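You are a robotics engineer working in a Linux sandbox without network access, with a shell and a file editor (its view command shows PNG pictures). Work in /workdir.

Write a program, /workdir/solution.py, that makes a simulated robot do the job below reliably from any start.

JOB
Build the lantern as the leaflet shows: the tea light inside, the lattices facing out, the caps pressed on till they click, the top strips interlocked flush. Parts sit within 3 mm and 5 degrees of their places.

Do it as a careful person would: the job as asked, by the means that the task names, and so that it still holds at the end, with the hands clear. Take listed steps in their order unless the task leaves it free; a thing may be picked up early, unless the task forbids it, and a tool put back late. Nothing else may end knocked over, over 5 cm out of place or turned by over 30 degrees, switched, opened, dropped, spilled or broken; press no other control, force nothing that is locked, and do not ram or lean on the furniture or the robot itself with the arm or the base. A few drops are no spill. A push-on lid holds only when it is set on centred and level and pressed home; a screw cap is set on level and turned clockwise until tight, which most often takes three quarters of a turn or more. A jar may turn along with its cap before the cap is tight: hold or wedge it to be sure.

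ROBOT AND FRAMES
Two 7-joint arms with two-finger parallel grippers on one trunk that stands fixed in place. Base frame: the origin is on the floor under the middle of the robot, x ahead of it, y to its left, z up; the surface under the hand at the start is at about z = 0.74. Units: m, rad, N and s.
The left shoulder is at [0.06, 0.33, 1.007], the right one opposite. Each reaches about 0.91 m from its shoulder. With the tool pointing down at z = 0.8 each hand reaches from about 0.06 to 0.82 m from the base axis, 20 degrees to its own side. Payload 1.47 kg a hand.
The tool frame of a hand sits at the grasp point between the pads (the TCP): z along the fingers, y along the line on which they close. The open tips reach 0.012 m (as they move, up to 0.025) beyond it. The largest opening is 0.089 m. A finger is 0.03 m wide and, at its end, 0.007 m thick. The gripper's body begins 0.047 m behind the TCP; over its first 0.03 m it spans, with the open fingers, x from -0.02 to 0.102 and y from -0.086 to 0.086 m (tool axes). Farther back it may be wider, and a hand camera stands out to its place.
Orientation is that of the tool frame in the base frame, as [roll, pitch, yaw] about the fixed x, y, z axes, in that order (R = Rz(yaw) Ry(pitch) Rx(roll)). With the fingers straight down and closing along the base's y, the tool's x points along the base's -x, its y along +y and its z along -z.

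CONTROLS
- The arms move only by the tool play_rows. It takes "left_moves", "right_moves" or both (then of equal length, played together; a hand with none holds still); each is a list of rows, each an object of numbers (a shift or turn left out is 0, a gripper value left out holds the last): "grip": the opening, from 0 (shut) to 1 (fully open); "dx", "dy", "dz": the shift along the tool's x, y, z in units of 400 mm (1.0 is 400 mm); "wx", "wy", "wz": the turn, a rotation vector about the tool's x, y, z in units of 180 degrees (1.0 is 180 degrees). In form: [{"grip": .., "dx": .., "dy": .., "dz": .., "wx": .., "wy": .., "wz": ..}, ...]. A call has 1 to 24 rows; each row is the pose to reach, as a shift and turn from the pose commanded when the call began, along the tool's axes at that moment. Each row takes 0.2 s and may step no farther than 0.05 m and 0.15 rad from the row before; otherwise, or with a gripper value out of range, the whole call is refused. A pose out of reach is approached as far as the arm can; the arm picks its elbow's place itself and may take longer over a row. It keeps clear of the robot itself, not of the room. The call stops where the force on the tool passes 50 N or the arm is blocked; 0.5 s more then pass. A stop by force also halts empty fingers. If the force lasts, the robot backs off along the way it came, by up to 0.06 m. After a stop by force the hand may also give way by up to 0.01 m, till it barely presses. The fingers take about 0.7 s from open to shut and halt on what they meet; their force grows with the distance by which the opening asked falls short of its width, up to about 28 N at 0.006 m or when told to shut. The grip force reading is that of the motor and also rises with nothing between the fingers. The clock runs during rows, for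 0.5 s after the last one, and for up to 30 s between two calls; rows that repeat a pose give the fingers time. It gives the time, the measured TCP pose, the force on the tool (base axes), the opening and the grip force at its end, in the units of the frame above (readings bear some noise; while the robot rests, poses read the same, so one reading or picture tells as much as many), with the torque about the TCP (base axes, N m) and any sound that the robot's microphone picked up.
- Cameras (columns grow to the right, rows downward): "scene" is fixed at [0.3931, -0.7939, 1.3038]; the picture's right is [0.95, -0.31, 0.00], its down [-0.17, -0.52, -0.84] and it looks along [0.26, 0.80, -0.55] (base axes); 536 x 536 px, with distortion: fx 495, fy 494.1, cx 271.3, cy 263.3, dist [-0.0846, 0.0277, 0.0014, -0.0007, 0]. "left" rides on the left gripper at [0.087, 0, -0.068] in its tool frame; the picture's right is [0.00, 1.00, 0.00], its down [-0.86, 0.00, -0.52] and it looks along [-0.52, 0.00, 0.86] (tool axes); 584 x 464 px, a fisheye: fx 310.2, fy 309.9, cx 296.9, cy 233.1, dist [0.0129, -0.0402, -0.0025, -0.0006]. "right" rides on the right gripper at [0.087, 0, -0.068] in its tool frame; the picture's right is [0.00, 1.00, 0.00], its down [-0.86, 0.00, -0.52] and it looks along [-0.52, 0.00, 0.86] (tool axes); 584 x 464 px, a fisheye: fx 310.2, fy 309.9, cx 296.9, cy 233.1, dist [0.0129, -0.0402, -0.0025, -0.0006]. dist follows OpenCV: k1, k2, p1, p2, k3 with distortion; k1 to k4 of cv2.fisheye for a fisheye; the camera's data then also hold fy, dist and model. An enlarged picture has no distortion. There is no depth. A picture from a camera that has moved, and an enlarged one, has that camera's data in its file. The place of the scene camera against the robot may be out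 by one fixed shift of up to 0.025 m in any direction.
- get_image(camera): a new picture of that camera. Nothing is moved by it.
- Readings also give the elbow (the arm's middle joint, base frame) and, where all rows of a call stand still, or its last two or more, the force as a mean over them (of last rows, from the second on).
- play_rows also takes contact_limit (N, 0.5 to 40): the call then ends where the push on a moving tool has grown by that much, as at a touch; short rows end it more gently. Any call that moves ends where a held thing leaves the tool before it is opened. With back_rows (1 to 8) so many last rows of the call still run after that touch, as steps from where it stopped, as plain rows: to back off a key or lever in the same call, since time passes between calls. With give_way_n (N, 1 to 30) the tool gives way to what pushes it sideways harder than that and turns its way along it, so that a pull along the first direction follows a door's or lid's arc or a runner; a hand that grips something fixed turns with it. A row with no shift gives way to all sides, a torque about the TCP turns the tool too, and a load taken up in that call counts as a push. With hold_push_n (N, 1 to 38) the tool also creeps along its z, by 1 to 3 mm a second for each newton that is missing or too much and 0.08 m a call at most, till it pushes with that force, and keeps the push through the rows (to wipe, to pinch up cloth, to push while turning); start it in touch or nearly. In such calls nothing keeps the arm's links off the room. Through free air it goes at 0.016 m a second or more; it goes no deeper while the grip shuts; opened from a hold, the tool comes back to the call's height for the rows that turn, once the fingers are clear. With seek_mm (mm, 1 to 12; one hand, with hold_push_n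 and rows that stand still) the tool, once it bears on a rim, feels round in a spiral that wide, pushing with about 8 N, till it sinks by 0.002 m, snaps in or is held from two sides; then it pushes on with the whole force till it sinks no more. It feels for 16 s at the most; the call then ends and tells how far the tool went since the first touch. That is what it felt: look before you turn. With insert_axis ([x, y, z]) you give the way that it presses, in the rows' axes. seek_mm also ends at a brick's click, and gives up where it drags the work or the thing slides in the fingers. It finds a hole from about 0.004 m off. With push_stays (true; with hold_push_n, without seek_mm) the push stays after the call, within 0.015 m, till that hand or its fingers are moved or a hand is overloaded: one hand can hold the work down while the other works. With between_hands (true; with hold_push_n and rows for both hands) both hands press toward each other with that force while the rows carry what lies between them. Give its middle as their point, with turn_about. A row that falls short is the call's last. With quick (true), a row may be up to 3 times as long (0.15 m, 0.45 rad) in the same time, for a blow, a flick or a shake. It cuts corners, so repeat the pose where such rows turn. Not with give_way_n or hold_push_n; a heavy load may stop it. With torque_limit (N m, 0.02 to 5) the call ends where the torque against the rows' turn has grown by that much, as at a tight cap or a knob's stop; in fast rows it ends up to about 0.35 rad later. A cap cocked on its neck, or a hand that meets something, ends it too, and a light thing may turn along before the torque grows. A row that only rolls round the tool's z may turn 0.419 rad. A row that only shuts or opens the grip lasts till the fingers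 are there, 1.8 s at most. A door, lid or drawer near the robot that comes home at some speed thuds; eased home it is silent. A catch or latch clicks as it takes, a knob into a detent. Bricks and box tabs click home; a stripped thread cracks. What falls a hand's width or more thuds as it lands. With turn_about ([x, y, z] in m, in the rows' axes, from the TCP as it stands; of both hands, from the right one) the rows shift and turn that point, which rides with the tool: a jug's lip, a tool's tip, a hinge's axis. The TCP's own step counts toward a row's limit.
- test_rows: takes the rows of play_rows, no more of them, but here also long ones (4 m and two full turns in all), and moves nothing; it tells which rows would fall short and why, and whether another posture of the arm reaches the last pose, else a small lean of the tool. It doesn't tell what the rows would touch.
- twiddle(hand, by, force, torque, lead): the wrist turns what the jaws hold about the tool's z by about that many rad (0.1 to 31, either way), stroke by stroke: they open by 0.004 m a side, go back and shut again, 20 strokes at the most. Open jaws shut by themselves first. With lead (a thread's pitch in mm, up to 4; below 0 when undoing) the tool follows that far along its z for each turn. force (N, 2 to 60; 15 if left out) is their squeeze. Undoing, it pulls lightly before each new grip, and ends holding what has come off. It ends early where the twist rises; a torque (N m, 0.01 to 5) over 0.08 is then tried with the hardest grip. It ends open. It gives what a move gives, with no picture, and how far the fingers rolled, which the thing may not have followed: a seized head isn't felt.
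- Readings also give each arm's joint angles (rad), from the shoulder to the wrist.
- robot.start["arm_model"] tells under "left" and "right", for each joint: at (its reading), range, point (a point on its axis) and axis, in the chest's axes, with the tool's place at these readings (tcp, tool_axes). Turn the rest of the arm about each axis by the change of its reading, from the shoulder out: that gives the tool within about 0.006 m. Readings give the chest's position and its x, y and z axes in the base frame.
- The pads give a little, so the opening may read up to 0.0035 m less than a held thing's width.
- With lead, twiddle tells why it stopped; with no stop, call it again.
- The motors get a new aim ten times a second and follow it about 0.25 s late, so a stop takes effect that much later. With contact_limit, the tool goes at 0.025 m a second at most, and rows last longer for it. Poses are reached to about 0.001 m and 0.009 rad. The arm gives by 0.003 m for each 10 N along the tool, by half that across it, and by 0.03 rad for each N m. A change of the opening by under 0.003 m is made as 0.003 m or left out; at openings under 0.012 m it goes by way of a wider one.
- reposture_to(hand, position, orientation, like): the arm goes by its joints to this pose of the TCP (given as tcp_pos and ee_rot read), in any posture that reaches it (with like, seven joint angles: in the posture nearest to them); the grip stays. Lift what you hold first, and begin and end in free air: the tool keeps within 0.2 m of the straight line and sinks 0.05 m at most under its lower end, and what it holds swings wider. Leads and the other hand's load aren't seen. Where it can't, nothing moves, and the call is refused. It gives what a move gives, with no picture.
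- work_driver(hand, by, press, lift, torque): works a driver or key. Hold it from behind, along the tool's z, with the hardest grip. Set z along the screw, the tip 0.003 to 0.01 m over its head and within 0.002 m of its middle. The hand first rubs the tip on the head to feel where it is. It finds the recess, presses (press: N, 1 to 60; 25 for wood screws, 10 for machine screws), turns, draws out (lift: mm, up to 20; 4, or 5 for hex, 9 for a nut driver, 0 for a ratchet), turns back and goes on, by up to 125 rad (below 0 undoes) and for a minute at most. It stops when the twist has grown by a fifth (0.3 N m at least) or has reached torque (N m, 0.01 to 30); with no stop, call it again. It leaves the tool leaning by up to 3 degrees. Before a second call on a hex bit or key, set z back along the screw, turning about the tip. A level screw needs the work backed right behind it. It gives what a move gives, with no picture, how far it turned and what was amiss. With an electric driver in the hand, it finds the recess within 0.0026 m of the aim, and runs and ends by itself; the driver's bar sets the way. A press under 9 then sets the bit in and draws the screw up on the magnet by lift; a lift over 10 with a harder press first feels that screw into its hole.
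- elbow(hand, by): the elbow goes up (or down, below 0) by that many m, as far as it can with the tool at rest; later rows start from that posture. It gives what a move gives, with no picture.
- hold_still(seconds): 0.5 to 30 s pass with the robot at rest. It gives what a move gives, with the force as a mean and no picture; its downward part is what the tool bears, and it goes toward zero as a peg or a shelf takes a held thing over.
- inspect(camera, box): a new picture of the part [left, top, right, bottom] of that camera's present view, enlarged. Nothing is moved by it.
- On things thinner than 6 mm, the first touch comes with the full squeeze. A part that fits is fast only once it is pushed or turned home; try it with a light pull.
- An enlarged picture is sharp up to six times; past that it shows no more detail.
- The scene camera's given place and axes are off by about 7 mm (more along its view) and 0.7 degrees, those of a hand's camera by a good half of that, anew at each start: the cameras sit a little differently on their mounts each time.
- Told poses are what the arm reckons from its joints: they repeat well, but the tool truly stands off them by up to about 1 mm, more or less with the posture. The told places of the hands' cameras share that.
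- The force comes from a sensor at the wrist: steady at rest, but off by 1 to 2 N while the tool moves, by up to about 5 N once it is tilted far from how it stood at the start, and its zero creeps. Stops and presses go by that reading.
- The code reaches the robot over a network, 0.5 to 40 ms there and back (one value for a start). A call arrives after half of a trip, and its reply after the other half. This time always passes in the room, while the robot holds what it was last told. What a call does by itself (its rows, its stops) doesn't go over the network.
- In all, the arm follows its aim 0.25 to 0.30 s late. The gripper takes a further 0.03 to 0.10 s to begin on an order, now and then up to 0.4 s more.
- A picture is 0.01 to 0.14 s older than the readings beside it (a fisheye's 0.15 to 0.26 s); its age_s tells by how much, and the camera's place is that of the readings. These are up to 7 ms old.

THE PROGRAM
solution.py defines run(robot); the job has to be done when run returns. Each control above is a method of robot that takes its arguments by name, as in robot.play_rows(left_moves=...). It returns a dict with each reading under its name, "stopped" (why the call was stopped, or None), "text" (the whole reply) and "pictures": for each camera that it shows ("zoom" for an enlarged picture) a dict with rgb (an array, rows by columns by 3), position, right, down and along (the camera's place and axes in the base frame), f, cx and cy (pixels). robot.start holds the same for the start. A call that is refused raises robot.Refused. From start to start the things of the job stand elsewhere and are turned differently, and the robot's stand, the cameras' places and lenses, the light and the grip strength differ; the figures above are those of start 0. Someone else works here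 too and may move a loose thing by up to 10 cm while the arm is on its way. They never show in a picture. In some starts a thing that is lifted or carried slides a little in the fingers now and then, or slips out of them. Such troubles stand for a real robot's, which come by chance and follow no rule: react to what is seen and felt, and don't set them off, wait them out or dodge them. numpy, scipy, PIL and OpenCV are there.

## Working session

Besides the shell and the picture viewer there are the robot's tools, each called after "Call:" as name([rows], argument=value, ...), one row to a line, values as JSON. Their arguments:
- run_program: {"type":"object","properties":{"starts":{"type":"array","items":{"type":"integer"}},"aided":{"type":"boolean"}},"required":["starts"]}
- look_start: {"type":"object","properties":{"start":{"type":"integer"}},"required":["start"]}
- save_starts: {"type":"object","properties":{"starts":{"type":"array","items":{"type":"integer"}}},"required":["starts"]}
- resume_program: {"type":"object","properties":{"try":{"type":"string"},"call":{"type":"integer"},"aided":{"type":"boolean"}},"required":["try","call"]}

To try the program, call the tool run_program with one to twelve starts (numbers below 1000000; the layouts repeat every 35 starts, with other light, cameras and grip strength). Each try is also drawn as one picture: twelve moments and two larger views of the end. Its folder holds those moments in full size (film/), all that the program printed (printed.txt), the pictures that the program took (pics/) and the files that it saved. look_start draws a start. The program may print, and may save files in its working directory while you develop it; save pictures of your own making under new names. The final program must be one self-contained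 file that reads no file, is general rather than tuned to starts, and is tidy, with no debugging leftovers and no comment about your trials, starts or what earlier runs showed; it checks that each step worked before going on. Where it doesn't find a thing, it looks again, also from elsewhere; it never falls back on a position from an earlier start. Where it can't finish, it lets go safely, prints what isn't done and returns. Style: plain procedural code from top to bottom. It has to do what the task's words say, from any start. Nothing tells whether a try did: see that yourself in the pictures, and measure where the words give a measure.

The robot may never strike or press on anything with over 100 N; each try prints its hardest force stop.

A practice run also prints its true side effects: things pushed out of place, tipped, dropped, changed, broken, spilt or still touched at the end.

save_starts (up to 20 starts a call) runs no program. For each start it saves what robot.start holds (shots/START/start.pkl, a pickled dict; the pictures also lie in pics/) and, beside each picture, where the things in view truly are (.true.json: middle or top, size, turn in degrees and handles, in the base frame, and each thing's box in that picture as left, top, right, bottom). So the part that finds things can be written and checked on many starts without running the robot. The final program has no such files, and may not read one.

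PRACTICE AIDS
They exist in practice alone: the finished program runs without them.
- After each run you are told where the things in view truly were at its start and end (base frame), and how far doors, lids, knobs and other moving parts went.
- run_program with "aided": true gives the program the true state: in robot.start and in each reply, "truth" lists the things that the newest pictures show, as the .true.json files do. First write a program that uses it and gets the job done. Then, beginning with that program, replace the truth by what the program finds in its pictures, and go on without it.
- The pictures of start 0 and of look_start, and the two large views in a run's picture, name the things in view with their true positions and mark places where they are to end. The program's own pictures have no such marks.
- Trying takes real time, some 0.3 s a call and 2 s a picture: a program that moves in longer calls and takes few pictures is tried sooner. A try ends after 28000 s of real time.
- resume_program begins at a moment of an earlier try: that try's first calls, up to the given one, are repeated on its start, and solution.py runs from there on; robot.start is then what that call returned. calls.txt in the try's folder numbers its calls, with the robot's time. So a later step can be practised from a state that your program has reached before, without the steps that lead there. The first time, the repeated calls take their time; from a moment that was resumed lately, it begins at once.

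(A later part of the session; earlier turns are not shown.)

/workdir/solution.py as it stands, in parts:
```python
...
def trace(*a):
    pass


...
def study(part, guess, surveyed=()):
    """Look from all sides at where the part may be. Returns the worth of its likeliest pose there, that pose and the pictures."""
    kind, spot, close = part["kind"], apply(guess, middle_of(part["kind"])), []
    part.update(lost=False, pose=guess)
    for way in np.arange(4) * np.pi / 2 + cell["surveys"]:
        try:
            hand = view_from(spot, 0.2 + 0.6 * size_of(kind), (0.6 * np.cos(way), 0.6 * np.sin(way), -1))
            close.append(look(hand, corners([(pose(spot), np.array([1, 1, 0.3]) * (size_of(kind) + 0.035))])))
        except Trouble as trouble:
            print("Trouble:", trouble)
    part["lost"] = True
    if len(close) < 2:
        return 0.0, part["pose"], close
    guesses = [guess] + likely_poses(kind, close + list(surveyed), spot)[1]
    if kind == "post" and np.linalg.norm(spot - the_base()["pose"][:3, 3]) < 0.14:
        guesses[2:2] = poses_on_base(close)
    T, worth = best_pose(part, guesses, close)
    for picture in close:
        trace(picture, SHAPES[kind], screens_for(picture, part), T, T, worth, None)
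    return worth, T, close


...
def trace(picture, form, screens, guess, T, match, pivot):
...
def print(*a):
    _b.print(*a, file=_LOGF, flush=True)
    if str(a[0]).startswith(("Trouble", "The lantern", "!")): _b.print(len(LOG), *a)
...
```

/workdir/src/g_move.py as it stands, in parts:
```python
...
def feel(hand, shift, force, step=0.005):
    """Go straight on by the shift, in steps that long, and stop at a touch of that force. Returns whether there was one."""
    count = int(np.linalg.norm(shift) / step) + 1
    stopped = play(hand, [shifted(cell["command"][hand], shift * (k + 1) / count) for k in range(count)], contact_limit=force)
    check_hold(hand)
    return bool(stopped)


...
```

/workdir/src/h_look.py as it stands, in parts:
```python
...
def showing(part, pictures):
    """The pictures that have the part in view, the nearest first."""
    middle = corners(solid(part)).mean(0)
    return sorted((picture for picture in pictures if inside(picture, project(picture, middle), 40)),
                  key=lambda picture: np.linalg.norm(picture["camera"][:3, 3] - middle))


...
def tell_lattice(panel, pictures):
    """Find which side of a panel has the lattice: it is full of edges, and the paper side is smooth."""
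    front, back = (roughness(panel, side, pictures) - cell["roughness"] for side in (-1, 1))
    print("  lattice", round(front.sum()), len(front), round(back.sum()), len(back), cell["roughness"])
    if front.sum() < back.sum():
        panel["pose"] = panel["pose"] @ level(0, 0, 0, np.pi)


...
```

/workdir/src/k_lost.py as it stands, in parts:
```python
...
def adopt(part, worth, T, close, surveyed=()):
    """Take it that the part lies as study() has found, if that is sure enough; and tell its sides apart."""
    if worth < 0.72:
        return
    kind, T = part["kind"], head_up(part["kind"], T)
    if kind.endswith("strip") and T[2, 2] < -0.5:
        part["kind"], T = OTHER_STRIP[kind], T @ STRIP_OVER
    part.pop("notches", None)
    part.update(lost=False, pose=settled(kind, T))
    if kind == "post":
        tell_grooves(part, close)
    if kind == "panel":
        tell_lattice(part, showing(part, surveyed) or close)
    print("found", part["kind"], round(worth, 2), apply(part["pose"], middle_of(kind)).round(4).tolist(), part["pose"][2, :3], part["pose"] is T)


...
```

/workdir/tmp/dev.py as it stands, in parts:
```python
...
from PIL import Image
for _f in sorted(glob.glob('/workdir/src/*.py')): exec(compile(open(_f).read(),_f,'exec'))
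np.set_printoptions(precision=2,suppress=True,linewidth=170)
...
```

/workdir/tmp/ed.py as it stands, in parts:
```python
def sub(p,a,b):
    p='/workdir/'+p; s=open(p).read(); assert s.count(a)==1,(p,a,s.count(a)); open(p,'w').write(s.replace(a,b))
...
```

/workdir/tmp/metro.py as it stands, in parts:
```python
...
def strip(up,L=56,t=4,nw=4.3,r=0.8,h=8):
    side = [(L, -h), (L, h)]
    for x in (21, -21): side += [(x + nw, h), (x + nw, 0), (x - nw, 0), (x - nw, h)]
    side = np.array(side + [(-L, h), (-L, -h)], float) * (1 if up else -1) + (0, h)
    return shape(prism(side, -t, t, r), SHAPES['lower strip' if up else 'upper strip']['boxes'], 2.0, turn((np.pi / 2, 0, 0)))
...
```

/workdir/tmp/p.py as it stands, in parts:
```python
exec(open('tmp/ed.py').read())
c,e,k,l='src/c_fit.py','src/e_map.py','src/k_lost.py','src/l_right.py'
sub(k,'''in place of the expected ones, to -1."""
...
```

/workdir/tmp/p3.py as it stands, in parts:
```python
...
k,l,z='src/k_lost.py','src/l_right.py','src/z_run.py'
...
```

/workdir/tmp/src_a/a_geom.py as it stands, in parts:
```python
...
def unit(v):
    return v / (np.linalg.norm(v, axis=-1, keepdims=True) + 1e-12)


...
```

```bash
cd /workdir; cat src/z_run.py src/j_work.py
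```

```text
# ---------------------------------------------------------------- the job

def advance(part):
    """Take a part to its place, or else put it where it can be taken on from. Returns whether there was a way to."""
    ways = [(plan_fit, fit_part), (plan_righting, set_aside)]
    if part["kind"] == "panel":
        ways.insert(1, (plan_regrip, fit_by_regrip))
    for make_plan, carry_out in ways:
        chosen = make_plan(part)
        if chosen:
            carry_out(part, chosen)
            return True
    return False


def fit_next(kind):
    """Do one move towards putting a part of this kind into a free place. Fallen ones come first, as they may be in the way,
    then the farthest. One that the fingers can't take is dragged: at once if it is by the lantern, or else last."""
    loose = [part for part in of_kind(kind) if "seat" not in part]
    if not loose:
        loose = [min((part for part in of_kind(OTHER_STRIP[kind]) if "seat" not in part), key=lambda part: part["pose"][0, 3])]
        loose[0].update(kind=kind, pose=loose[0]["pose"] @ STRIP_OVER, notches=0)
    loose.sort(key=lambda part: (upright(part), -part["pose"][0, 3]))
    for part, (name, seat) in itertools.product(loose, free_places(kind)):
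        if sits(kind, part["pose"], the_base()["pose"] @ seat):
            part.update(place=name, seat=seat, pose=the_base()["pose"] @ seat, clicked=False)
            return
    shove = drag_to_edge if kind == "panel" else drag_clear
    for part in loose:
        by_lantern = gaps([np.eye(4)], solid(part), lantern_room(the_base()["pose"]))[0] < 0.025
        if advance(part) or by_lantern and not upright(part) and shove(part):
            return
    if not any(shove(part) for part in loose):
        raise Trouble("the fingers get no hold of the %s" % kind)


def empty_hand(hand):
    """Put the held part back; where there is no way there, lower it onto whatever is below."""
    part = cell["held"][hand]
    try:
        put_back(hand)
    except Trouble:
        if hand in cell["held"]:
            feel(hand, -UP * (tool(hand)[2, 3] - cell["table"]), 4)
            let_go(hand)
        part["lost"] = True


def tidy_up():
    """Empty the hands, and find the parts that have gone astray."""
    for hand in list(cell["held"]):
        empty_hand(hand)
    if any(part.get("lost") for part in cell["parts"]):
        find_again()


def attempt(step, *arguments):
    """Do a step. After a trouble, tidy up and try it anew."""
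    for _ in range(5):
        try:
            tidy_up()
            return step(*arguments)
        except Trouble as trouble:
            print("Trouble:", trouble)
    raise Trouble("gave up on %s" % step.__name__.replace("_", " "))


def build():
    attempt(take_stock)
    attempt(set_base)
    for kind in SINK:
        for _ in range(25):
            if free_places(kind):
                attempt(fit_next, kind)
        if free_places(kind):
            raise Trouble("not every %s got to its place" % kind)
        if kind == "cap":
            for cap in of_kind("cap"):
                attempt(press_cap, cap)


def withdraw(hand):
    """Leave the hand empty and well clear of the table."""
    try:
        if hand in cell["held"]:
            empty_hand(hand)
        park(hand)
    except Trouble as trouble:
        print("Trouble:", trouble)
        nudge(hand, pose(UP * max(0.0, 1.05 - tool(hand)[2, 3])))


def run(robot):
    begin(robot)
    try:
        build()
        print("The lantern is built.")
    except Exception as trouble:
        print("The lantern is not finished:", trouble)
        print("Not fitted:", ", ".join(kind for kind in SINK if free_places(kind)) or "nothing")
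        print("Caps not pressed home:", 4 - sum(cap.get("clicked", False) for cap in of_kind("cap")))
    for hand in HANDS:
        withdraw(hand)


# ---------------------------------------------------------------- picking and placing

ROUND = ("light", "cap")
SMALL = ("light", "cap", "lower strip", "upper strip")


def the_base():
    return of_kind("base")[0]


def levelled(T, like):
    """T with the height and slope of the pose like: only its shift and turn on the table are kept."""
    return pose(np.r_[T[:2, 3], like[2, 3]], turn(UP * yaw_of(T @ inverse(like))) @ like[:3, :3])


def lantern_shape(members):
    """The parts as one shape, in the base's axes."""
    forms, seats = [SHAPES[part["kind"]] for part in members], [part.get("seat", np.eye(4)) for part in members]
    whole = {"boxes": [B for form, seat in zip(forms, seats) for B in placed(seat, form["boxes"])],
             "points": np.concatenate([apply(seat, form["points"]) for form, seat in zip(forms, seats)])}
    for name in ("tangents", "normals_a", "normals_b"):
        whole[name] = np.concatenate([form[name] @ seat[:3, :3].T for form, seat in zip(forms, seats)])
    for name in ("rounding", "weights"):
        whole[name] = np.concatenate([form[name] for form in forms])
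    return whole


def move_lantern(T):
    the_base()["pose"] = T
    for part in seated():
        part["pose"] = T @ part["seat"]


def locate_lantern(picture, doubt=1):
    """Fit the base with all that is seated on it. Returns its pose as this picture shows it."""
    members = [the_base()] + seated()
    T, match = best_fit(picture, lantern_shape(members), the_base()["pose"], (2.5 * doubt ** 0.3, 2.5 * doubt ** 0.3, 1.2, 0.15, 0.15, doubt),
                        screens_for(picture, *members))
    if match < 0.6:
        the_base()["lost"] = True
        raise Trouble("the lantern is not where it was")
    move_lantern(levelled(T, pose(UP * cell["table"])))
    return T


def locate_place(picture, kind, seat):
    """Where a place in the lantern is in this picture: by the whole lantern first, then by the parts that form it."""
    T = locate_lantern(picture)
    if kind == "panel":
        members = [post for post in of_kind("post") if np.linalg.norm(post["seat"][:2, 3] - seat[:2, 3]) < 0.06]
    elif kind == "cap" or kind.endswith("strip"):
        members = [part for part in seated() if part["kind"] in ("frame", "lower strip")]
    else:
        return T @ seat
    mouth = T @ shifted(seat, UP * SINK[kind])
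    finer, match = fit_shape(picture, lantern_shape(members), T, (0.8, 0.8, 0.6, 0.15, 0.15, 0.4),
                             screens_for(picture, *members), mouth, search=False)
    trace(picture, lantern_shape(members), screens_for(picture, *members), T, finer, match, mouth)
    return (finer if match > 0.6 else T) @ seat


def locate_held(picture, hand):
    """Find how the part really sits between the fingers; if it has slid or swung there, try all along the pads."""
    part = cell["held"][hand]
    form, screens = SHAPES[part["kind"]], screens_for(picture, part)
    spread = (1.8, 0.8, 1.8, 0.4, 0.4 if part["kind"] == "panel" else 1.0, 0.4)
    pads = picture["tool"] @ pose((0, 0, tip_reach(part["thickness"]) - 0.012))
    guess = picture["tool"] @ part["gripped"]
    T, match = best_fit(picture, form, guess, spread, screens, pads)
    if match < 0.86:
        slid = [shifted(guess, -UP * slide) for slide in np.arange(0, min(0.036, 0.8 * corners(form["boxes"])[:, 2].max()), 0.005)]
        T, match = better_fit(picture, form, T, match, slid, (2.5, 0.8, 2.5, 0.6, 4, 0.5), screens, pads)
    if match < 0.55:
        part["lost"] = True
        raise Trouble("the %s does not sit in the fingers as it should" % part["kind"])
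    part.update(pose=T, grip=inverse(picture["tool"]) @ T)
    if not near(guess, T, 3 * MM, 2 * DEG):
        part["gripped"] = part["grip"]


def locate_part(picture, part, lengthwise=2.5):
    """Fit a loose part; a panel may have come to lean in its slot. Returns its pose as this picture shows it."""
    if not upright(part) and part["kind"] != "panel" or part["pose"][2, 2] < np.cos(8 * DEG):
        T, match = fit_views(part, part["pose"], [picture], True)
        trace(picture, SHAPES[part["kind"]], screens_for(picture, part), part["pose"], T, match, None)
        if match < 0.6:
            part["lost"] = True
            raise Trouble("the %s is not where it was" % part["kind"])
        part["pose"] = settled(part["kind"], T)
        return pose(T[:3, 3], part["pose"][:3, :3])
    form, screens, spin = SHAPES[part["kind"]], screens_for(picture, part), 0.01 if part["kind"] in ROUND else 1.5
    T, match = best_fit(picture, form, part["pose"], (lengthwise, 2.5, 0.7, 0.2, 0.2, spin), screens)
    resting = levelled(T, part["pose"])
    if match < 0.85 and part["kind"] == "panel":
        leaning = [part["pose"] @ pose(UP * 0.015, turn((lean * DEG, 0, 0))) @ pose(-UP * 0.015) for lean in range(-6, 7, 2)]
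        T, match = better_fit(picture, form, T, match, leaning, (1.5, 1, 0.5, 0.7, 0.2, 0.5), screens)
        resting = pose(np.r_[T[:2, 3], resting[2, 3]], T[:3, :3])
    if match < 0.6:
        part["lost"] = True
        raise Trouble("the %s is not where it was" % part["kind"])
    part["pose"] = resting
    return pose(T[:3, 3], resting[:3, :3])


def pick(hand, part, grasp):
    """Look at the part from just above it, grip it and lift it free. Returns False if it has to be planned anew."""
    is_strip = part["kind"].endswith("strip") and upright(part)
    if is_strip:  # Only a view from the side shows its notches, and tells its middle well.
        side = part["pose"][:3, 1] * np.sign(dot(part["pose"][:3, 1], cell["shoulder"][hand] - part["pose"][:3, 3]))
        picture = look(view_from(part["pose"][:3, 3], 0.2, 0.6 * side - UP, [hand]), corners(solid(part)))
        locate_part(picture, part)
        if tell_notches(part, [picture]):
            return False
    planned = part["pose"]
    travel(hand, backed_off(planned @ grasp["closing"]), grasp["width"])
    picture = look(hand, corners(solid(part)))
    goal = locate_part(picture, part, 0.3 if is_strip else 2.5) @ grasp["closing"]
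    if np.linalg.norm(planned[:3, 2] - part["pose"][:3, 2]) * size_of(part["kind"]) > 3 * MM:
        return False
    nudge(hand, backed_off(goal, 0.03) @ inverse(picture["tool"]))
    if feel(hand, 0.03 * goal[:3, 2], 5):
        short = dot(goal[:3, 3] - tool(hand)[:3, 3], goal[:3, 2])
        print("  touched", short * 1000)
        nudge(hand, pose(-goal[:3, 2] * (0.002 if short < 0.004 else BACK_OFF)))
        if short >= 0.004:
            raise Trouble("the fingers met something over the %s" % part["kind"])
    take_up(hand, part, grasp)
    return True


def lift_for(part, grasp):
    """The shift that takes a part free of where it was, once the fingers have shut on it."""
    T = part["pose"] @ grasp["closing"] @ inverse(grasp["pose"])
    trailing = max(cell["table"] - corners(placed(T, SHAPES[part["kind"]]["boxes"]))[:, 2].min(), 0)
    return (T[:3, 2] if T[2, 2] > np.cos(10 * DEG) else UP) * (LIFT.get(part["kind"], 0.01) + trailing)


def take_up(hand, part, grasp):
    """Shut the fingers on the part and lift it free."""
    lift = lift_for(part, grasp)
    set_opening(hand, 0)
    print("  width", opening(hand), cell["reading"][hand + "_contact_force"], cell["reading"][hand + "_finger_force"])
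    part.update(grip=inverse(grasp["pose"]), gripped=inverse(grasp["pose"]), thickness=grasp["thickness"],
                origin=levelled(part["pose"] @ grasp["closing"] @ inverse(grasp["pose"]), part["pose"]))
    cell["held"][hand] = part
    check_hold(hand)
    if feel(hand, lift, 10) or opening(hand) > grasp["thickness"] + 3 * MM:
        let_go(hand)
        part["lost"] = True
        raise Trouble("the %s did not come up as it should" % part["kind"])


def let_go(hand):
    """Open the fingers and draw them back."""
    cell["held"].pop(hand, None)
    set_opening(hand, opening(hand) + 2 * SPARE)
    nudge(hand, pose(-BACK_OFF * tool(hand)[:3, 2]))


# What has to be in the picture round a place, beside the part that is held over it.
VIEW = {"light": box(-60, 60, -60, 60, 0, 6), "post": box(-35, 35, -35, 35, -10, 0), "panel": box(-68, 68, -30, 30, 100, 150),
        "frame": box(-70, 70, -70, 70, 0, 25), "cap": box(-30, 30, -30, 30, 0, 11),
        "lower strip": box(-72, 72, -30, 30, 0, 8), "upper strip": box(-72, 72, -30, 30, 0, 8)}


def align(hand, seat, rise, tolerance, aside=(0, 0, 0)):
    """Bring the held part over its place by pictures that show both. Returns the height at which the tool seats it."""
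    part = cell["held"][hand]
    for _ in range(4):
        picture = look(hand, corners(solid(part) + placed(the_base()["pose"] @ seat, [VIEW[part["kind"]]])))
        target = shifted(locate_place(picture, part["kind"], seat), UP * rise + aside)
        locate_held(picture, hand)
        if part["kind"] in ROUND:
            target = target @ level(0, 0, 0, yaw_of(inverse(target) @ part["pose"]))
        shift = target[:3, 3] - part["pose"][:3, 3]
        crooked = np.linalg.norm(to_vector(inverse(part["pose"]) @ target)[3:]) > (1.5 if part["kind"] in ROUND else 0.6) * DEG
        print("  align", to_vector(inverse(part["pose"]) @ target) * 1000)
        floor = tool(hand)[2, 3] + shift[2] - rise
        sink = UP * min(shift[2] + 0.003, 0)
        there = np.linalg.norm(shift[:2]) < tolerance and not crooked
        nudge(hand, shifted(target @ inverse(part["pose"]) if crooked else pose(shift * ((0.7, 0.7, 1) if there else 1)), -sink))
        if sink.any() and feel(hand, sink, 3, 0.002) or there:
            break
    return floor


def lower(hand, floor, force):
    """Lower the held part to the height floor, gently at the mouth and at the bottom. Returns how far above it it stops."""
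    sink = SINK[cell["held"][hand]["kind"]]
    for end, step in [(sink - 0.008, 0.002), (0.006, 0.005)] * (sink > 0.05) + [(-0.004, 0.002)]:
        way = floor + end - tool(hand)[2, 3]
        if way < 0 and feel(hand, UP * way, force, step):
            break
    return tool(hand)[2, 3] - floor


def insert(hand, seat):
    """Lower the held part into its place; where it lands on a rim, lift it, look again and try a little to one side."""
    part = cell["held"][hand]
    kind = part["kind"]
    travel(hand, shifted(the_base()["pose"] @ seat, UP * approach_height(kind)) @ inverse(part["grip"]))
    ahead, first_grip = unit(np.cross(tool(hand)[:3, 1], UP)), None
    for x, y in ((0, 0), (0, 0), (1.3, 0), (-1.3, 0), (0, 1.2), (0, -1.2), (2.3, 0), (-2.3, 0), (3.5, 0), (-3.5, 0)):
        aside, top = (x * ahead + y * tool(hand)[:3, 1]) * MM, tool(hand)[2, 3]
        if kind == "panel":
            align(hand, seat, approach_height(kind), 0.003, aside)
            first_grip = part["grip"] if first_grip is None else first_grip
            if np.linalg.norm(to_vector(inverse(first_grip) @ part["grip"])[3:]) > 8 * DEG:
                break
            if feel(hand, UP * (SINK[kind] + HOVER / 2 - approach_height(kind)), 3, 0.002):
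                print("  pin touched")
                feel(hand, UP * (top - tool(hand)[2, 3]), 8)
                continue
        floor = align(hand, seat, SINK[kind] + HOVER * (0.5 if kind == "panel" else 0.7), 0.001, aside)
        for force in (3, 6, 10) if kind.endswith("strip") else (3, 6):
            short = lower(hand, floor, force)
            print("  down", force, round(short * 1000, 1), cell["reading"][hand + "_contact_force"])
            if short < {"cap": 0.0045, "panel": 0.005 if force == 3 else 0.03}.get(kind, 0.0025):
                return
            if short > SINK[kind] - 0.0022:
                break
        feel(hand, UP * (top - tool(hand)[2, 3]), 8)
    raise Trouble("the %s does not go into its place" % kind)


def sits(kind, T, place):
    """Whether a part at T sits in that place; a cap may stand higher, as it is yet to be pressed on."""
    if kind in ROUND:
        place = place @ level(0, 0, 0, yaw_of(inverse(place) @ T))
    return near(place, T, 0.006 if kind == "cap" else 0.0035, 4 * DEG)


def check_seat(hand, part, seat):
    """See, with the hand drawn back, whether the part that was let go sits in its place."""
    part["pose"] = the_base()["pose"] @ seat
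    picture = look(hand, corners(solid(part) + placed(part["pose"], [VIEW[part["kind"]]])))
    target = locate_place(picture, part["kind"], seat)
    T, match = best_fit(picture, SHAPES[part["kind"]], target, (0.8, 0.8, 2, 0.6, 0.6, 0.01 if part["kind"] in ROUND else 0.6),
                        screens_for(picture, part))
    print("  seat", round(match, 2), to_vector(inverse(target) @ T) / ([MM] * 3 + [DEG] * 3))
    part["pose"] = T
    if match < 0.55:
        part["lost"] = True
    if match < 0.55 or not sits(part["kind"], T, target):
        raise Trouble("the %s does not sit in its place" % part["kind"])


def lantern_room(T):
    """The room that the finished lantern takes up."""
    return placed(T, [box(-74, 74, -74, 74, 0, 182)])


def free_spots(boxes, yaws, keep_clear, margin):
    """Poses on the open table for these boxes, the farther from its edge the taller they are; most, and the first, suit both hands."""
    inland = margin * (0.5 + 20 * corners(boxes)[:, 2].max())
    spots = np.array([level(x, y, cell["table"], yaw) for x in np.arange(0.3, 0.76, 0.02) for y in np.arange(-0.45, 0.7, 0.02) for yaw in yaws])
    spots = spots[on_table(corners(boxes) @ spots[:, :3, :3].transpose(0, 2, 1) + spots[:, None, :3, 3], inland).all(axis=1)]
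    spots = spots[gaps(spots, boxes, keep_clear) > margin]
    reach = np.max([np.linalg.norm(spots[:, :2, 3] - cell["shoulder"][hand][:2], axis=1) for hand in HANDS], axis=0)
    return spots[np.argsort(reach)[np.unique((np.arange(120) / 120) ** 2 * len(spots) // 1).astype(int)[:len(spots)]]]


def set_down(hand, spot):
    """Lower the held part onto the table."""
    part = cell["held"][hand]
    travel(hand, shifted(spot, UP * HOVER) @ inverse(part["grip"]))
    if part["kind"] not in ROUND:
        locate_held(look(hand, corners(solid(part))), hand)
        nudge(hand, shifted(spot, UP * HOVER) @ inverse(part["pose"]))
    feel(hand, -UP * (HOVER + 0.006), 3)
    del cell["held"][hand]
    part["pose"] = head_up(part["kind"], levelled(part["pose"], spot))


def put_back(hand):
    """Put the held part down where it came from; a fallen one will have to be looked for."""
    part = cell["held"][hand]
    rise = LIFT.get(part["kind"], 0.01)
    check_hold(hand)
    travel(hand, shifted(part["origin"], UP * rise) @ inverse(part["grip"]))
    feel(hand, -UP * (rise + 0.004), 4)
    let_go(hand)
    part["pose"] = part["origin"]
    part["lost"] = not upright(part)


def yaws_for(kind, rest):
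    return np.arange(1 if kind in ROUND and rest[2, 2] > 0.9 else 8) * np.pi / 4


def plan_aside(part, rests, keep_clear=(), onward=None, choices=None, hands=HANDS):
    """How to put a part down in the open in one of the rests, so that onward(part) can take it on from there; or None."""
    kind, others = part["kind"], obstacles(part)
    rests = [shifted(resting(kind, rotation), -UP * cell["table"]) for rotation in rests]
    for margin in (0.026, 0.008):
        options, dead_ends = [], 0
        busy = others[1:] + placed(np.eye(4), list(keep_clear) + lantern_room(the_base()["pose"]), margin)
        for spot in free_spots(placed(rests[0], SHAPES[kind]["boxes"]), yaws_for(kind, rests[0]), busy, margin):
            first = plan(part, spot @ rests, HOVER, others, choices, hands)
            if first:
                target = spot @ rests[first["target"]]
                there = dict(part, pose=head_up(kind, target), tool=target @ first["grasp"]["pose"])
                then = onward(there, others) if onward else dict(score=0)
                if then:
                    options.append(dict(first, score=first["score"] + then["score"], spot=target, then=then))
                dead_ends += not then
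            if len(options) == 8 or dead_ends == 40:
                break
        for option in sorted(options, key=lambda option: -option["score"]):
            grasp = option["grasp"]
            if find_way(option["hand"], shifted(part["pose"] @ grasp["closing"], lift_for(part, grasp)),
                        shifted(option["spot"], UP * HOVER) @ grasp["pose"], grasp["thickness"], others,
                        placed(inverse(grasp["pose"]), SHAPES[kind]["boxes"])):
                return option
    return None


def standing(kind):
    """The turns of an upright part among which the hand may choose as it puts it down; a panel stands on either end."""
    count = 12 if kind in ROUND else 4 if kind in ("post", "frame") else 2
    turns = [turn(UP * 2 * np.pi * k / count) for k in range(count)]
    return turns + [R @ turn((0, np.pi, 0)) for R in turns if kind == "panel"]


def set_aside(part, chosen):
    """Move a part as plan_aside() has chosen."""
    if chosen is None:
        raise Trouble("no way to move the %s" % part["kind"])
    print("aside", part["kind"], chosen["hand"], round(chosen["grasp"]["cost"], 2), part["pose"][:2, 3], chosen["spot"][:2, 3], chosen["spot"][2, :3])
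    fallen = not upright(part)
    if pick(chosen["hand"], part, chosen["grasp"]):
        set_down(chosen["hand"], chosen["spot"])
        let_go(chosen["hand"])
        if fallen:
            examine(part)


def free_seats(kind):
    return [the_base()["pose"] @ seat for _, seat in free_places(kind)]


def plan_fit(part, others=None, choices=None, hands=HANDS):
    """How to take a part straight to a free place, or None."""
    return plan(part, free_seats(part["kind"]), approach_height(part["kind"]), others, choices, hands)


def fit_held(hand, target):
    """Put the held part into the free place of that number."""
    part, snaps = cell["held"][hand], cell["snaps"]
    name, seat = free_places(part["kind"])[target]
    print(part["kind"], hand, name)
    insert(hand, seat)
    let_go(hand)
    check_seat(hand, part, seat)
    part.update(place=name, seat=seat, pose=the_base()["pose"] @ seat, clicked=cell["snaps"] > snaps)


def fit_part(part, chosen):
    """Take a part to its place as plan_fit() has chosen; then see how those lie that leant on it."""
    leaning = [other for other in cell["parts"] if other is not part and "seat" not in other and not upright(other)
               and gaps([np.eye(4)], solid(part), solid(other))[0] < 0.002]
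    if pick(chosen["hand"], part, chosen["grasp"]):
        fit_held(chosen["hand"], chosen["target"])
        for other in leaning:
            examine(other)


# ---------------------------------------------------------------- work with the shut fingers

def first_workable(options, width, others):
    """Of the options (cost, tool poses), the best that a hand gets through with room to spare: that hand and the poses, or None."""
    rated = []
    for hand, (cost, poses) in itertools.product(HANDS, options):
        comfort = ease(hand, np.r_[poses, shifted(poses, UP * BACK_OFF)]).min()
        if comfort > 0.05:
            rated.append((cost - 0.3 * min(comfort, 0.5) + 0.03 * np.linalg.norm(poses[0] - tool(hand)), hand, poses))
    for _, hand, poses in sorted(rated, key=lambda option: option[0]):
        if all(room(hand, some, width, others).min() > 0.004 for some in (poses[-1:], poses[:1], poses, shifted(poses, UP * BACK_OFF))):
            return hand, poses
    return None


def tips_on(point, yaw, lean):
    """The tool's pose with the lowest edge of its shut finger tips at the point."""
    return shifted(pinch((0, 0, 15 * np.sin(lean)), yaw, lean, 0)["pose"], point)


def poke_pose(points, leans, spared=()):
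    """A hand and its pose for bringing the shut finger tips down to the first point and along the others; least lean first."""
    found = first_workable([(lean, np.array([tips_on(point, yaw, lean) for point in points]))
                            for lean in leans for yaw in np.arange(24) * np.pi / 12], 0.01, obstacles(*spared))
    if found is None:
        raise Trouble("no hand gets there")
    return found[0], found[1][0]


def press_cap(cap):
    """Press a cap down on its pin with the finger tips until it clicks."""
    crown = cap["seat"] @ pose(UP * 0.019)
    hand, T = poke_pose([(the_base()["pose"] @ crown)[:3, 3]], [0.0, 0.1, 0.2], [cap])
    travel(hand, shifted(T, UP * 0.025), 0)
    expected = the_base()["pose"] @ crown
    picture = look(hand, corners(placed(cap["pose"], [box(-40, 40, -40, 40, 0, 20)])))
    seen = locate_place(picture, "cap", crown)
    nudge(hand, pose(T[:3, 3] + seen[:3, 3] - expected[:3, 3] + UP * 0.012 - picture["tool"][:3, 3]))
    floor, snaps = tool(hand)[2, 3] - 0.012, cell["snaps"]
    for push in [0.017] + [0.0035] * 12:
        feel(hand, -UP * push, 18)
        force = cell["reading"][hand + "_contact_force"][2]
        print("  press", round((tool(hand)[2, 3] - floor) * 1000, 1), force, cell["reading"].get("heard"))
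        cap["clicked"] |= cell["snaps"] > snaps
        if force > (15 if cap["clicked"] else 41):
            break
    nudge(hand, pose(UP * (floor + 0.025 - cell["command"][hand][2, 3])))
    if not cap["clicked"]:
        raise Trouble("a cap did not click")


def in_the_way(start, site):
    """The small parts that lie in the base's path or too near its new site."""
    path = [shifted(start, f * (site - start)[:3, 3]) for f in np.linspace(0, 1, 9)]
    return [part for part in cell["parts"] if part["kind"] in SMALL and "seat" not in part and (
        gaps(path, SHAPES["base"]["boxes"], solid(part)).min() < (0.012 if np.any(site != start) else 0)
        or part["kind"] != "light" and gaps([site], placed(np.eye(4), SHAPES["base"]["boxes"], 0.02), solid(part))[0] < 0.02)]


def choose_site():
    """Where the base is best put so that the hands reach all round it; it stays if that is good enough."""
    start = the_base()["pose"]
    firm = cell["fixtures"] + [B for part in cell["parts"] if part["kind"] not in SMALL + ("base",) for B in solid(part)]
    needed = min(0.012, gaps([start], SHAPES["base"]["boxes"], firm)[0] - 0.001)
    shifts = np.array([(x, y, 0) for x in range(-32, 11) for y in range(-10, 11)]) * 0.01
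    sites = shifted(np.broadcast_to(start, (len(shifts), 4, 4)), shifts)
    left, right = (np.linalg.norm(sites[:, :2, 3] - cell["shoulder"][hand][:2], axis=1) for hand in HANDS)
    length = np.linalg.norm(shifts, axis=1)
    costs = 40 * np.maximum(left - 0.565, 0) + np.clip((right - 0.64) / 0.08, 0, 1) + length + 0.25 * (length > 0)
    costs += 10 * ~on_table(corners(solid(the_base())) + shifts[:, None], 0.015).all(axis=1) * (length > 0)
    best, best_cost = start, np.inf
    for k in np.argsort(costs):
        if costs[k] >= best_cost:
            break
        clear = gaps([shifted(start, f * shifts[k]) for f in np.linspace(0, 1, 9)], SHAPES["base"]["boxes"], firm)
        if clear.min() > needed and (clear[-1] > 0.018 or length[k] == 0):
            cost = costs[k] + 0.25 * len(in_the_way(start, sites[k]))
            if cost < best_cost:
                best, best_cost = sites[k], cost
    return best


def set_base():
    """Clear the ground round the base and slide it within easy reach, by the finger tips in its recess."""
    base, site = the_base(), choose_site()
    shift = (site - base["pose"])[:3, 3]
    print("site", base["pose"][:2, 3], site[:2, 3])
    passage = [B for f in np.linspace(0, 1, 5) for B in lantern_room(shifted(base["pose"], f * shift))]
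    for part in in_the_way(base["pose"], site):
        set_aside(part, plan_aside(part, standing(part["kind"]), passage))
    for part in cell["parts"]:
        gone = [other for other in cell["parts"] if other["kind"] not in SMALL and part["kind"] != "light"]
        if (part["kind"] in SMALL and not plan(part, [part["pose"]], HOVER, obstacles(part, base, *gone) + lantern_room(site))
                and plan(part, [part["pose"]], HOVER)):
            set_aside(part, plan_aside(part, standing(part["kind"]), passage))
    if not shift.any():
        return
    recess = base["pose"][:3, 3] + UP * 0.016
    hand, T = poke_pose([recess + f * shift for f in np.linspace(0, 1, 5)], [0.0, 0.15, 0.3, 0.45], [base])
    travel(hand, shifted(T, UP * BACK_OFF), 0)
    picture = look(hand, corners(solid(base)))
    seen = locate_lantern(picture)[:3, 3] + UP * 0.016
    nudge(hand, pose(T[:3, 3] + seen - recess + UP * 0.015 - picture["tool"][:3, 3]))
    floor = tool(hand)[2, 3] - 0.015
    feel(hand, -UP * 0.02, 3)
    print("  recess", hand, round((tool(hand)[2, 3] - floor) * 1000, 1), T[:3, 2])
    if tool(hand)[2, 3] - floor < 0.0035:
        nudge(hand, pose(UP * 0.001))
        start = tool(hand)[:3, 3]
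        shift = (site - base["pose"])[:3, 3]
        blocked = feel(hand, shift + 0.004 * unit(shift), 12)
        print("  dragged", blocked, cell["reading"][hand + "_contact_force"])
        feel(hand, -0.003 * unit(shift), 5)
        move_lantern(shifted(base["pose"], (tool(hand)[:3, 3] - start) * (1, 1, 0)))
    nudge(hand, pose(UP * BACK_OFF))
    locate_lantern(look(hand, corners(placed(np.eye(4), solid(base), 0.01))), 5)
    if np.linalg.norm(base["pose"][:2, 3] - site[:2, 3]) > 0.02:
        raise Trouble("the base did not come along")
```

```bash
cd /workdir; cp -r src tmp/src_v7; python - <<'E'
exec(open('tmp/ed.py').read())
sub('src/k_lost.py','tell_lattice(part, showing(part, surveyed) or close)','tell_lattice(part, close + showing(part, surveyed))')
E
grep -n "print(\|trace" src/*.py | cut -c1-140; cat tmp/build.sh; tail -22 tmp/x_drop.py | cut -c1-220
```

```text
src/f_find.py:51:def match_footprint(occupied, footprint):
src/f_find.py:71:def take_footprint(occupied, name, least):
src/f_find.py:73:    score, T = match_footprint(occupied, FOOTPRINTS[name])
src/f_find.py:109:    found = {name: take_footprint(occupied, name, 0.55) for name in ("leaflet", "panel rack", "base", "frame", "post rack"
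src/f_find.py:120:        parts += [(kind, take_footprint(occupied, kind, 0.62)) for _ in range(count)]
src/g_move.py:125:        print("  unwind", hand, angles, share)
src/h_look.py:121:    trace(picture, form, screens, guess, T, match, pivot)
src/h_look.py:131:    trace(picture, form, screens, guesses[0], T, match, pivot)
src/h_look.py:135:def trace(*a):
src/h_look.py:159:    print("  side", part["kind"], round(part.get("notches", 0)))
src/h_look.py:187:        print("  grooves", votes)
src/h_look.py:196:    print("  post", np.argmax(votes + np.roll(votes, -1)))
src/h_look.py:216:    print("  lattice", round(front.sum()), len(front), round(back.sum()), len(back), cell["roughness"])
src/j_work.py:60:    trace(picture, lantern_shape(members), screens_for(picture, *members), T, finer, match, mouth)
src/j_work.py:87:        trace(picture, SHAPES[part["kind"]], screens_for(picture, part), part["pose"], T, match, None)
src/j_work.py:125:        print("  touched", short * 1000)
src/j_work.py:144:    print("  width", opening(hand), cell["reading"][hand + "_contact_force"], cell["reading"][hand + "_finger_force"])
src/j_work.py:179:        print("  align", to_vector(inverse(part["pose"]) @ target) * 1000)
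src/j_work.py:213:                print("  pin touched")
src/j_work.py:219:            print("  down", force, round(short * 1000, 1), cell["reading"][hand + "_contact_force"])
src/j_work.py:242:    print("  seat", round(match, 2), to_vector(inverse(target) @ T) / ([MM] * 3 + [DEG] * 3))
src/j_work.py:331:    print("aside", part["kind"], chosen["hand"], round(chosen["grasp"]["cost"], 2), part["pose"][:2, 3], chosen["spot"][:2
src/j_work.py:353:    print(part["kind"], hand, name)
src/j_work.py:412:        print("  press", round((tool(hand)[2, 3] - floor) * 1000, 1), force, cell["reading"].get("heard"))
src/j_work.py:456:    print("site", base["pose"][:2, 3], site[:2, 3])
src/j_work.py:475:    print("  recess", hand, round((tool(hand)[2, 3] - floor) * 1000, 1), T[:3, 2])
src/j_work.py:481:        print("  dragged", blocked, cell["reading"][hand + "_contact_force"])
src/k_lost.py:113:    print("  spots", spots[np.argsort(-worth)[:3]].round(3).tolist(), np.sort(worth)[::-1][:3])
src/k_lost.py:154:    print("  filling", top.round(2), len(poses))
src/k_lost.py:222:    print("  fits", np.sort([worth(fit) for fit in fits])[::-1][:8], round(worth(best), 2))
src/k_lost.py:267:            print("Trouble:", trouble)
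src/k_lost.py:276:        trace(picture, SHAPES[kind], screens_for(picture, part), T, T, worth, None)
src/k_lost.py:293:    print("found", part["kind"], round(worth, 2), apply(part["pose"], middle_of(kind)).round(4).tolist(), part["pose"][2, 
src/k_lost.py:315:    T = take_footprint(occupied, "base", 0.55)
src/l_right.py:104:    print("regrip", hand, round(chosen["grasp"]["cost"], 2), panel["pose"][:2, 3], chosen["spot"][:2, 3], chosen["spot"][
src/l_right.py:189:    print("drag", part["kind"], hand, len(way), apply(part["pose"], middle_of(part["kind"]))[:2].round(3).tolist(), way[-
src/z_run.py:66:            print("Trouble:", trouble)
src/z_run.py:91:        print("Trouble:", trouble)
src/z_run.py:99:        print("The lantern is built.")
src/z_run.py:101:        print("The lantern is not finished:", trouble)
src/z_run.py:102:        print("Not fitted:", ", ".join(kind for kind in SINK if free_places(kind)) or "nothing")
src/z_run.py:103:        print("Caps not pressed home:", 4 - sum(cap.get("clicked", False) for cap in of_kind("cap")))
#!/bin/bash
# usage: build.sh [extra files appended]
cd /workdir; cat src/*.py "$@" > solution.py; python3 -c "import ast;ast.parse(open('solution.py').read())"
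    r = np.random.default_rng(seed); DROPS["r"] = r
    for kind in DROP_SETS[seed % len(DROP_SETS)]: DROPS[kind] = int(r.integers({"light": 1, "frame": 1, "lower strip": 2, "upper strip": 2}.get(kind, 4)))
_insert = insert
def insert(hand, seat):
    kind = cell["held"][hand]["kind"]
    if DROPS.get(kind) == len([p for p in seated() if p["kind"] == kind]):
        DROPS["armed"] = True; del DROPS[kind]
    _insert(hand, seat)
def play(hand, poses, width=None, **options):
    if DROPS.pop("armed", False) if hand in cell["held"] else False:
        r = DROPS["r"]; part = cell["held"][hand]
        n = min(len(poses), int(r.integers(3, 7)) if r.random() < 0.7 else int(r.integers(3, max(4, len(poses) - 4))))
        stopped = _play(hand, poses[:n])
        if stopped: return stopped
        _play(hand, poses[n:n + 3] or [poses[-1]], part["thickness"] + 0.02); _play(hand, [cell["command"][hand]] * 3, 0)
        print("! dropped", part["kind"], n, len(poses), tool(hand)[:3, 3])
        return None
    return _play(hand, poses, width, **options)
_run_d = run
def run(robot):
    _drop_plan(robot); _run_d(robot)
DROP_SETS = [["light", "panel", "upper strip"], ["post", "panel", "lower strip"], ["panel", "frame", "cap"]]
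```

```bash
cd /workdir; cat > tmp/final.py <<'E'
"""Build solution.py from src/ without the development hooks."""
import re, glob, ast
text = "".join(open(p).read() for p in sorted(glob.glob("/workdir/src/*.py")))
text = text.replace('def trace(*a):\n    pass\n\n\n', '')
text = text.replace('    for picture in close:\n        trace(', '        trace(')
keep = ('print("Trouble:', 'print("The lantern', 'print("Not fitted', 'print("Caps not')
lines = [l for l in text.split("\n") if not (l.strip().startswith("trace(") or l.strip().startswith("print(") and not l.strip().startswith(keep))]
text = "\n".join(lines)
ast.parse(text)
open("/workdir/solution.py", "w").write(text)
print(len(lines), "lines; longest", max(map(len, lines)))
E
python tmp/final.py; python -m pyflakes solution.py 2>&1 | head; python - <<'E'
import ast,re
t=open('/workdir/solution.py').read(); m=ast.parse(t)
names=[n.name for n in m.body if isinstance(n,ast.FunctionDef)]
for n in m.body:
    if isinstance(n,ast.Assign):
        for x in ast.walk(n.targets[0]):
            if isinstance(x,ast.Name): names.append(x.id)
print([n for n in names if len(re.findall(r'\b'+n+r'\b',t))<2])
for f in ast.walk(m):
    if isinstance(f,ast.FunctionDef):
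        st={x.id for x in ast.walk(f) if isinstance(x,ast.Name) and isinstance(x.ctx,ast.Store)}|{a.arg for a in f.args.args}
        ld={x.id for x in ast.walk(f) if isinstance(x,ast.Name) and isinstance(x.ctx,ast.Load)}
        if st-ld-{'_'}: print(f.name, st-ld-{'_'})
E
```

```text
2455 lines; longest 169
python3.13: No module named pyflakes
['run']
set_base {'blocked'}
```

```bash
cd /workdir; python - <<'E'
exec(open('tmp/ed.py').read())
sub('src/j_work.py','        blocked = feel(hand, shift + 0.004 * unit(shift), 12)\n        print("  dragged", blocked, cell','        feel(hand, shift + 0.004 * unit(shift), 12)\n        print("  dragged", cell')
sub('tmp/x_drop.py','DROP_SETS = [["light", "panel", "upper strip"], ["post", "panel", "lower strip"], ["panel", "frame", "cap"]]','DROP_SETS = [["light", "cap", "upper strip"], ["post", "cap", "lower strip"], ["frame", "cap", "lower strip", "upper strip"], ["post", "panel"]]')
E
python tmp/final.py
```

```text
2455 lines; longest 169
```

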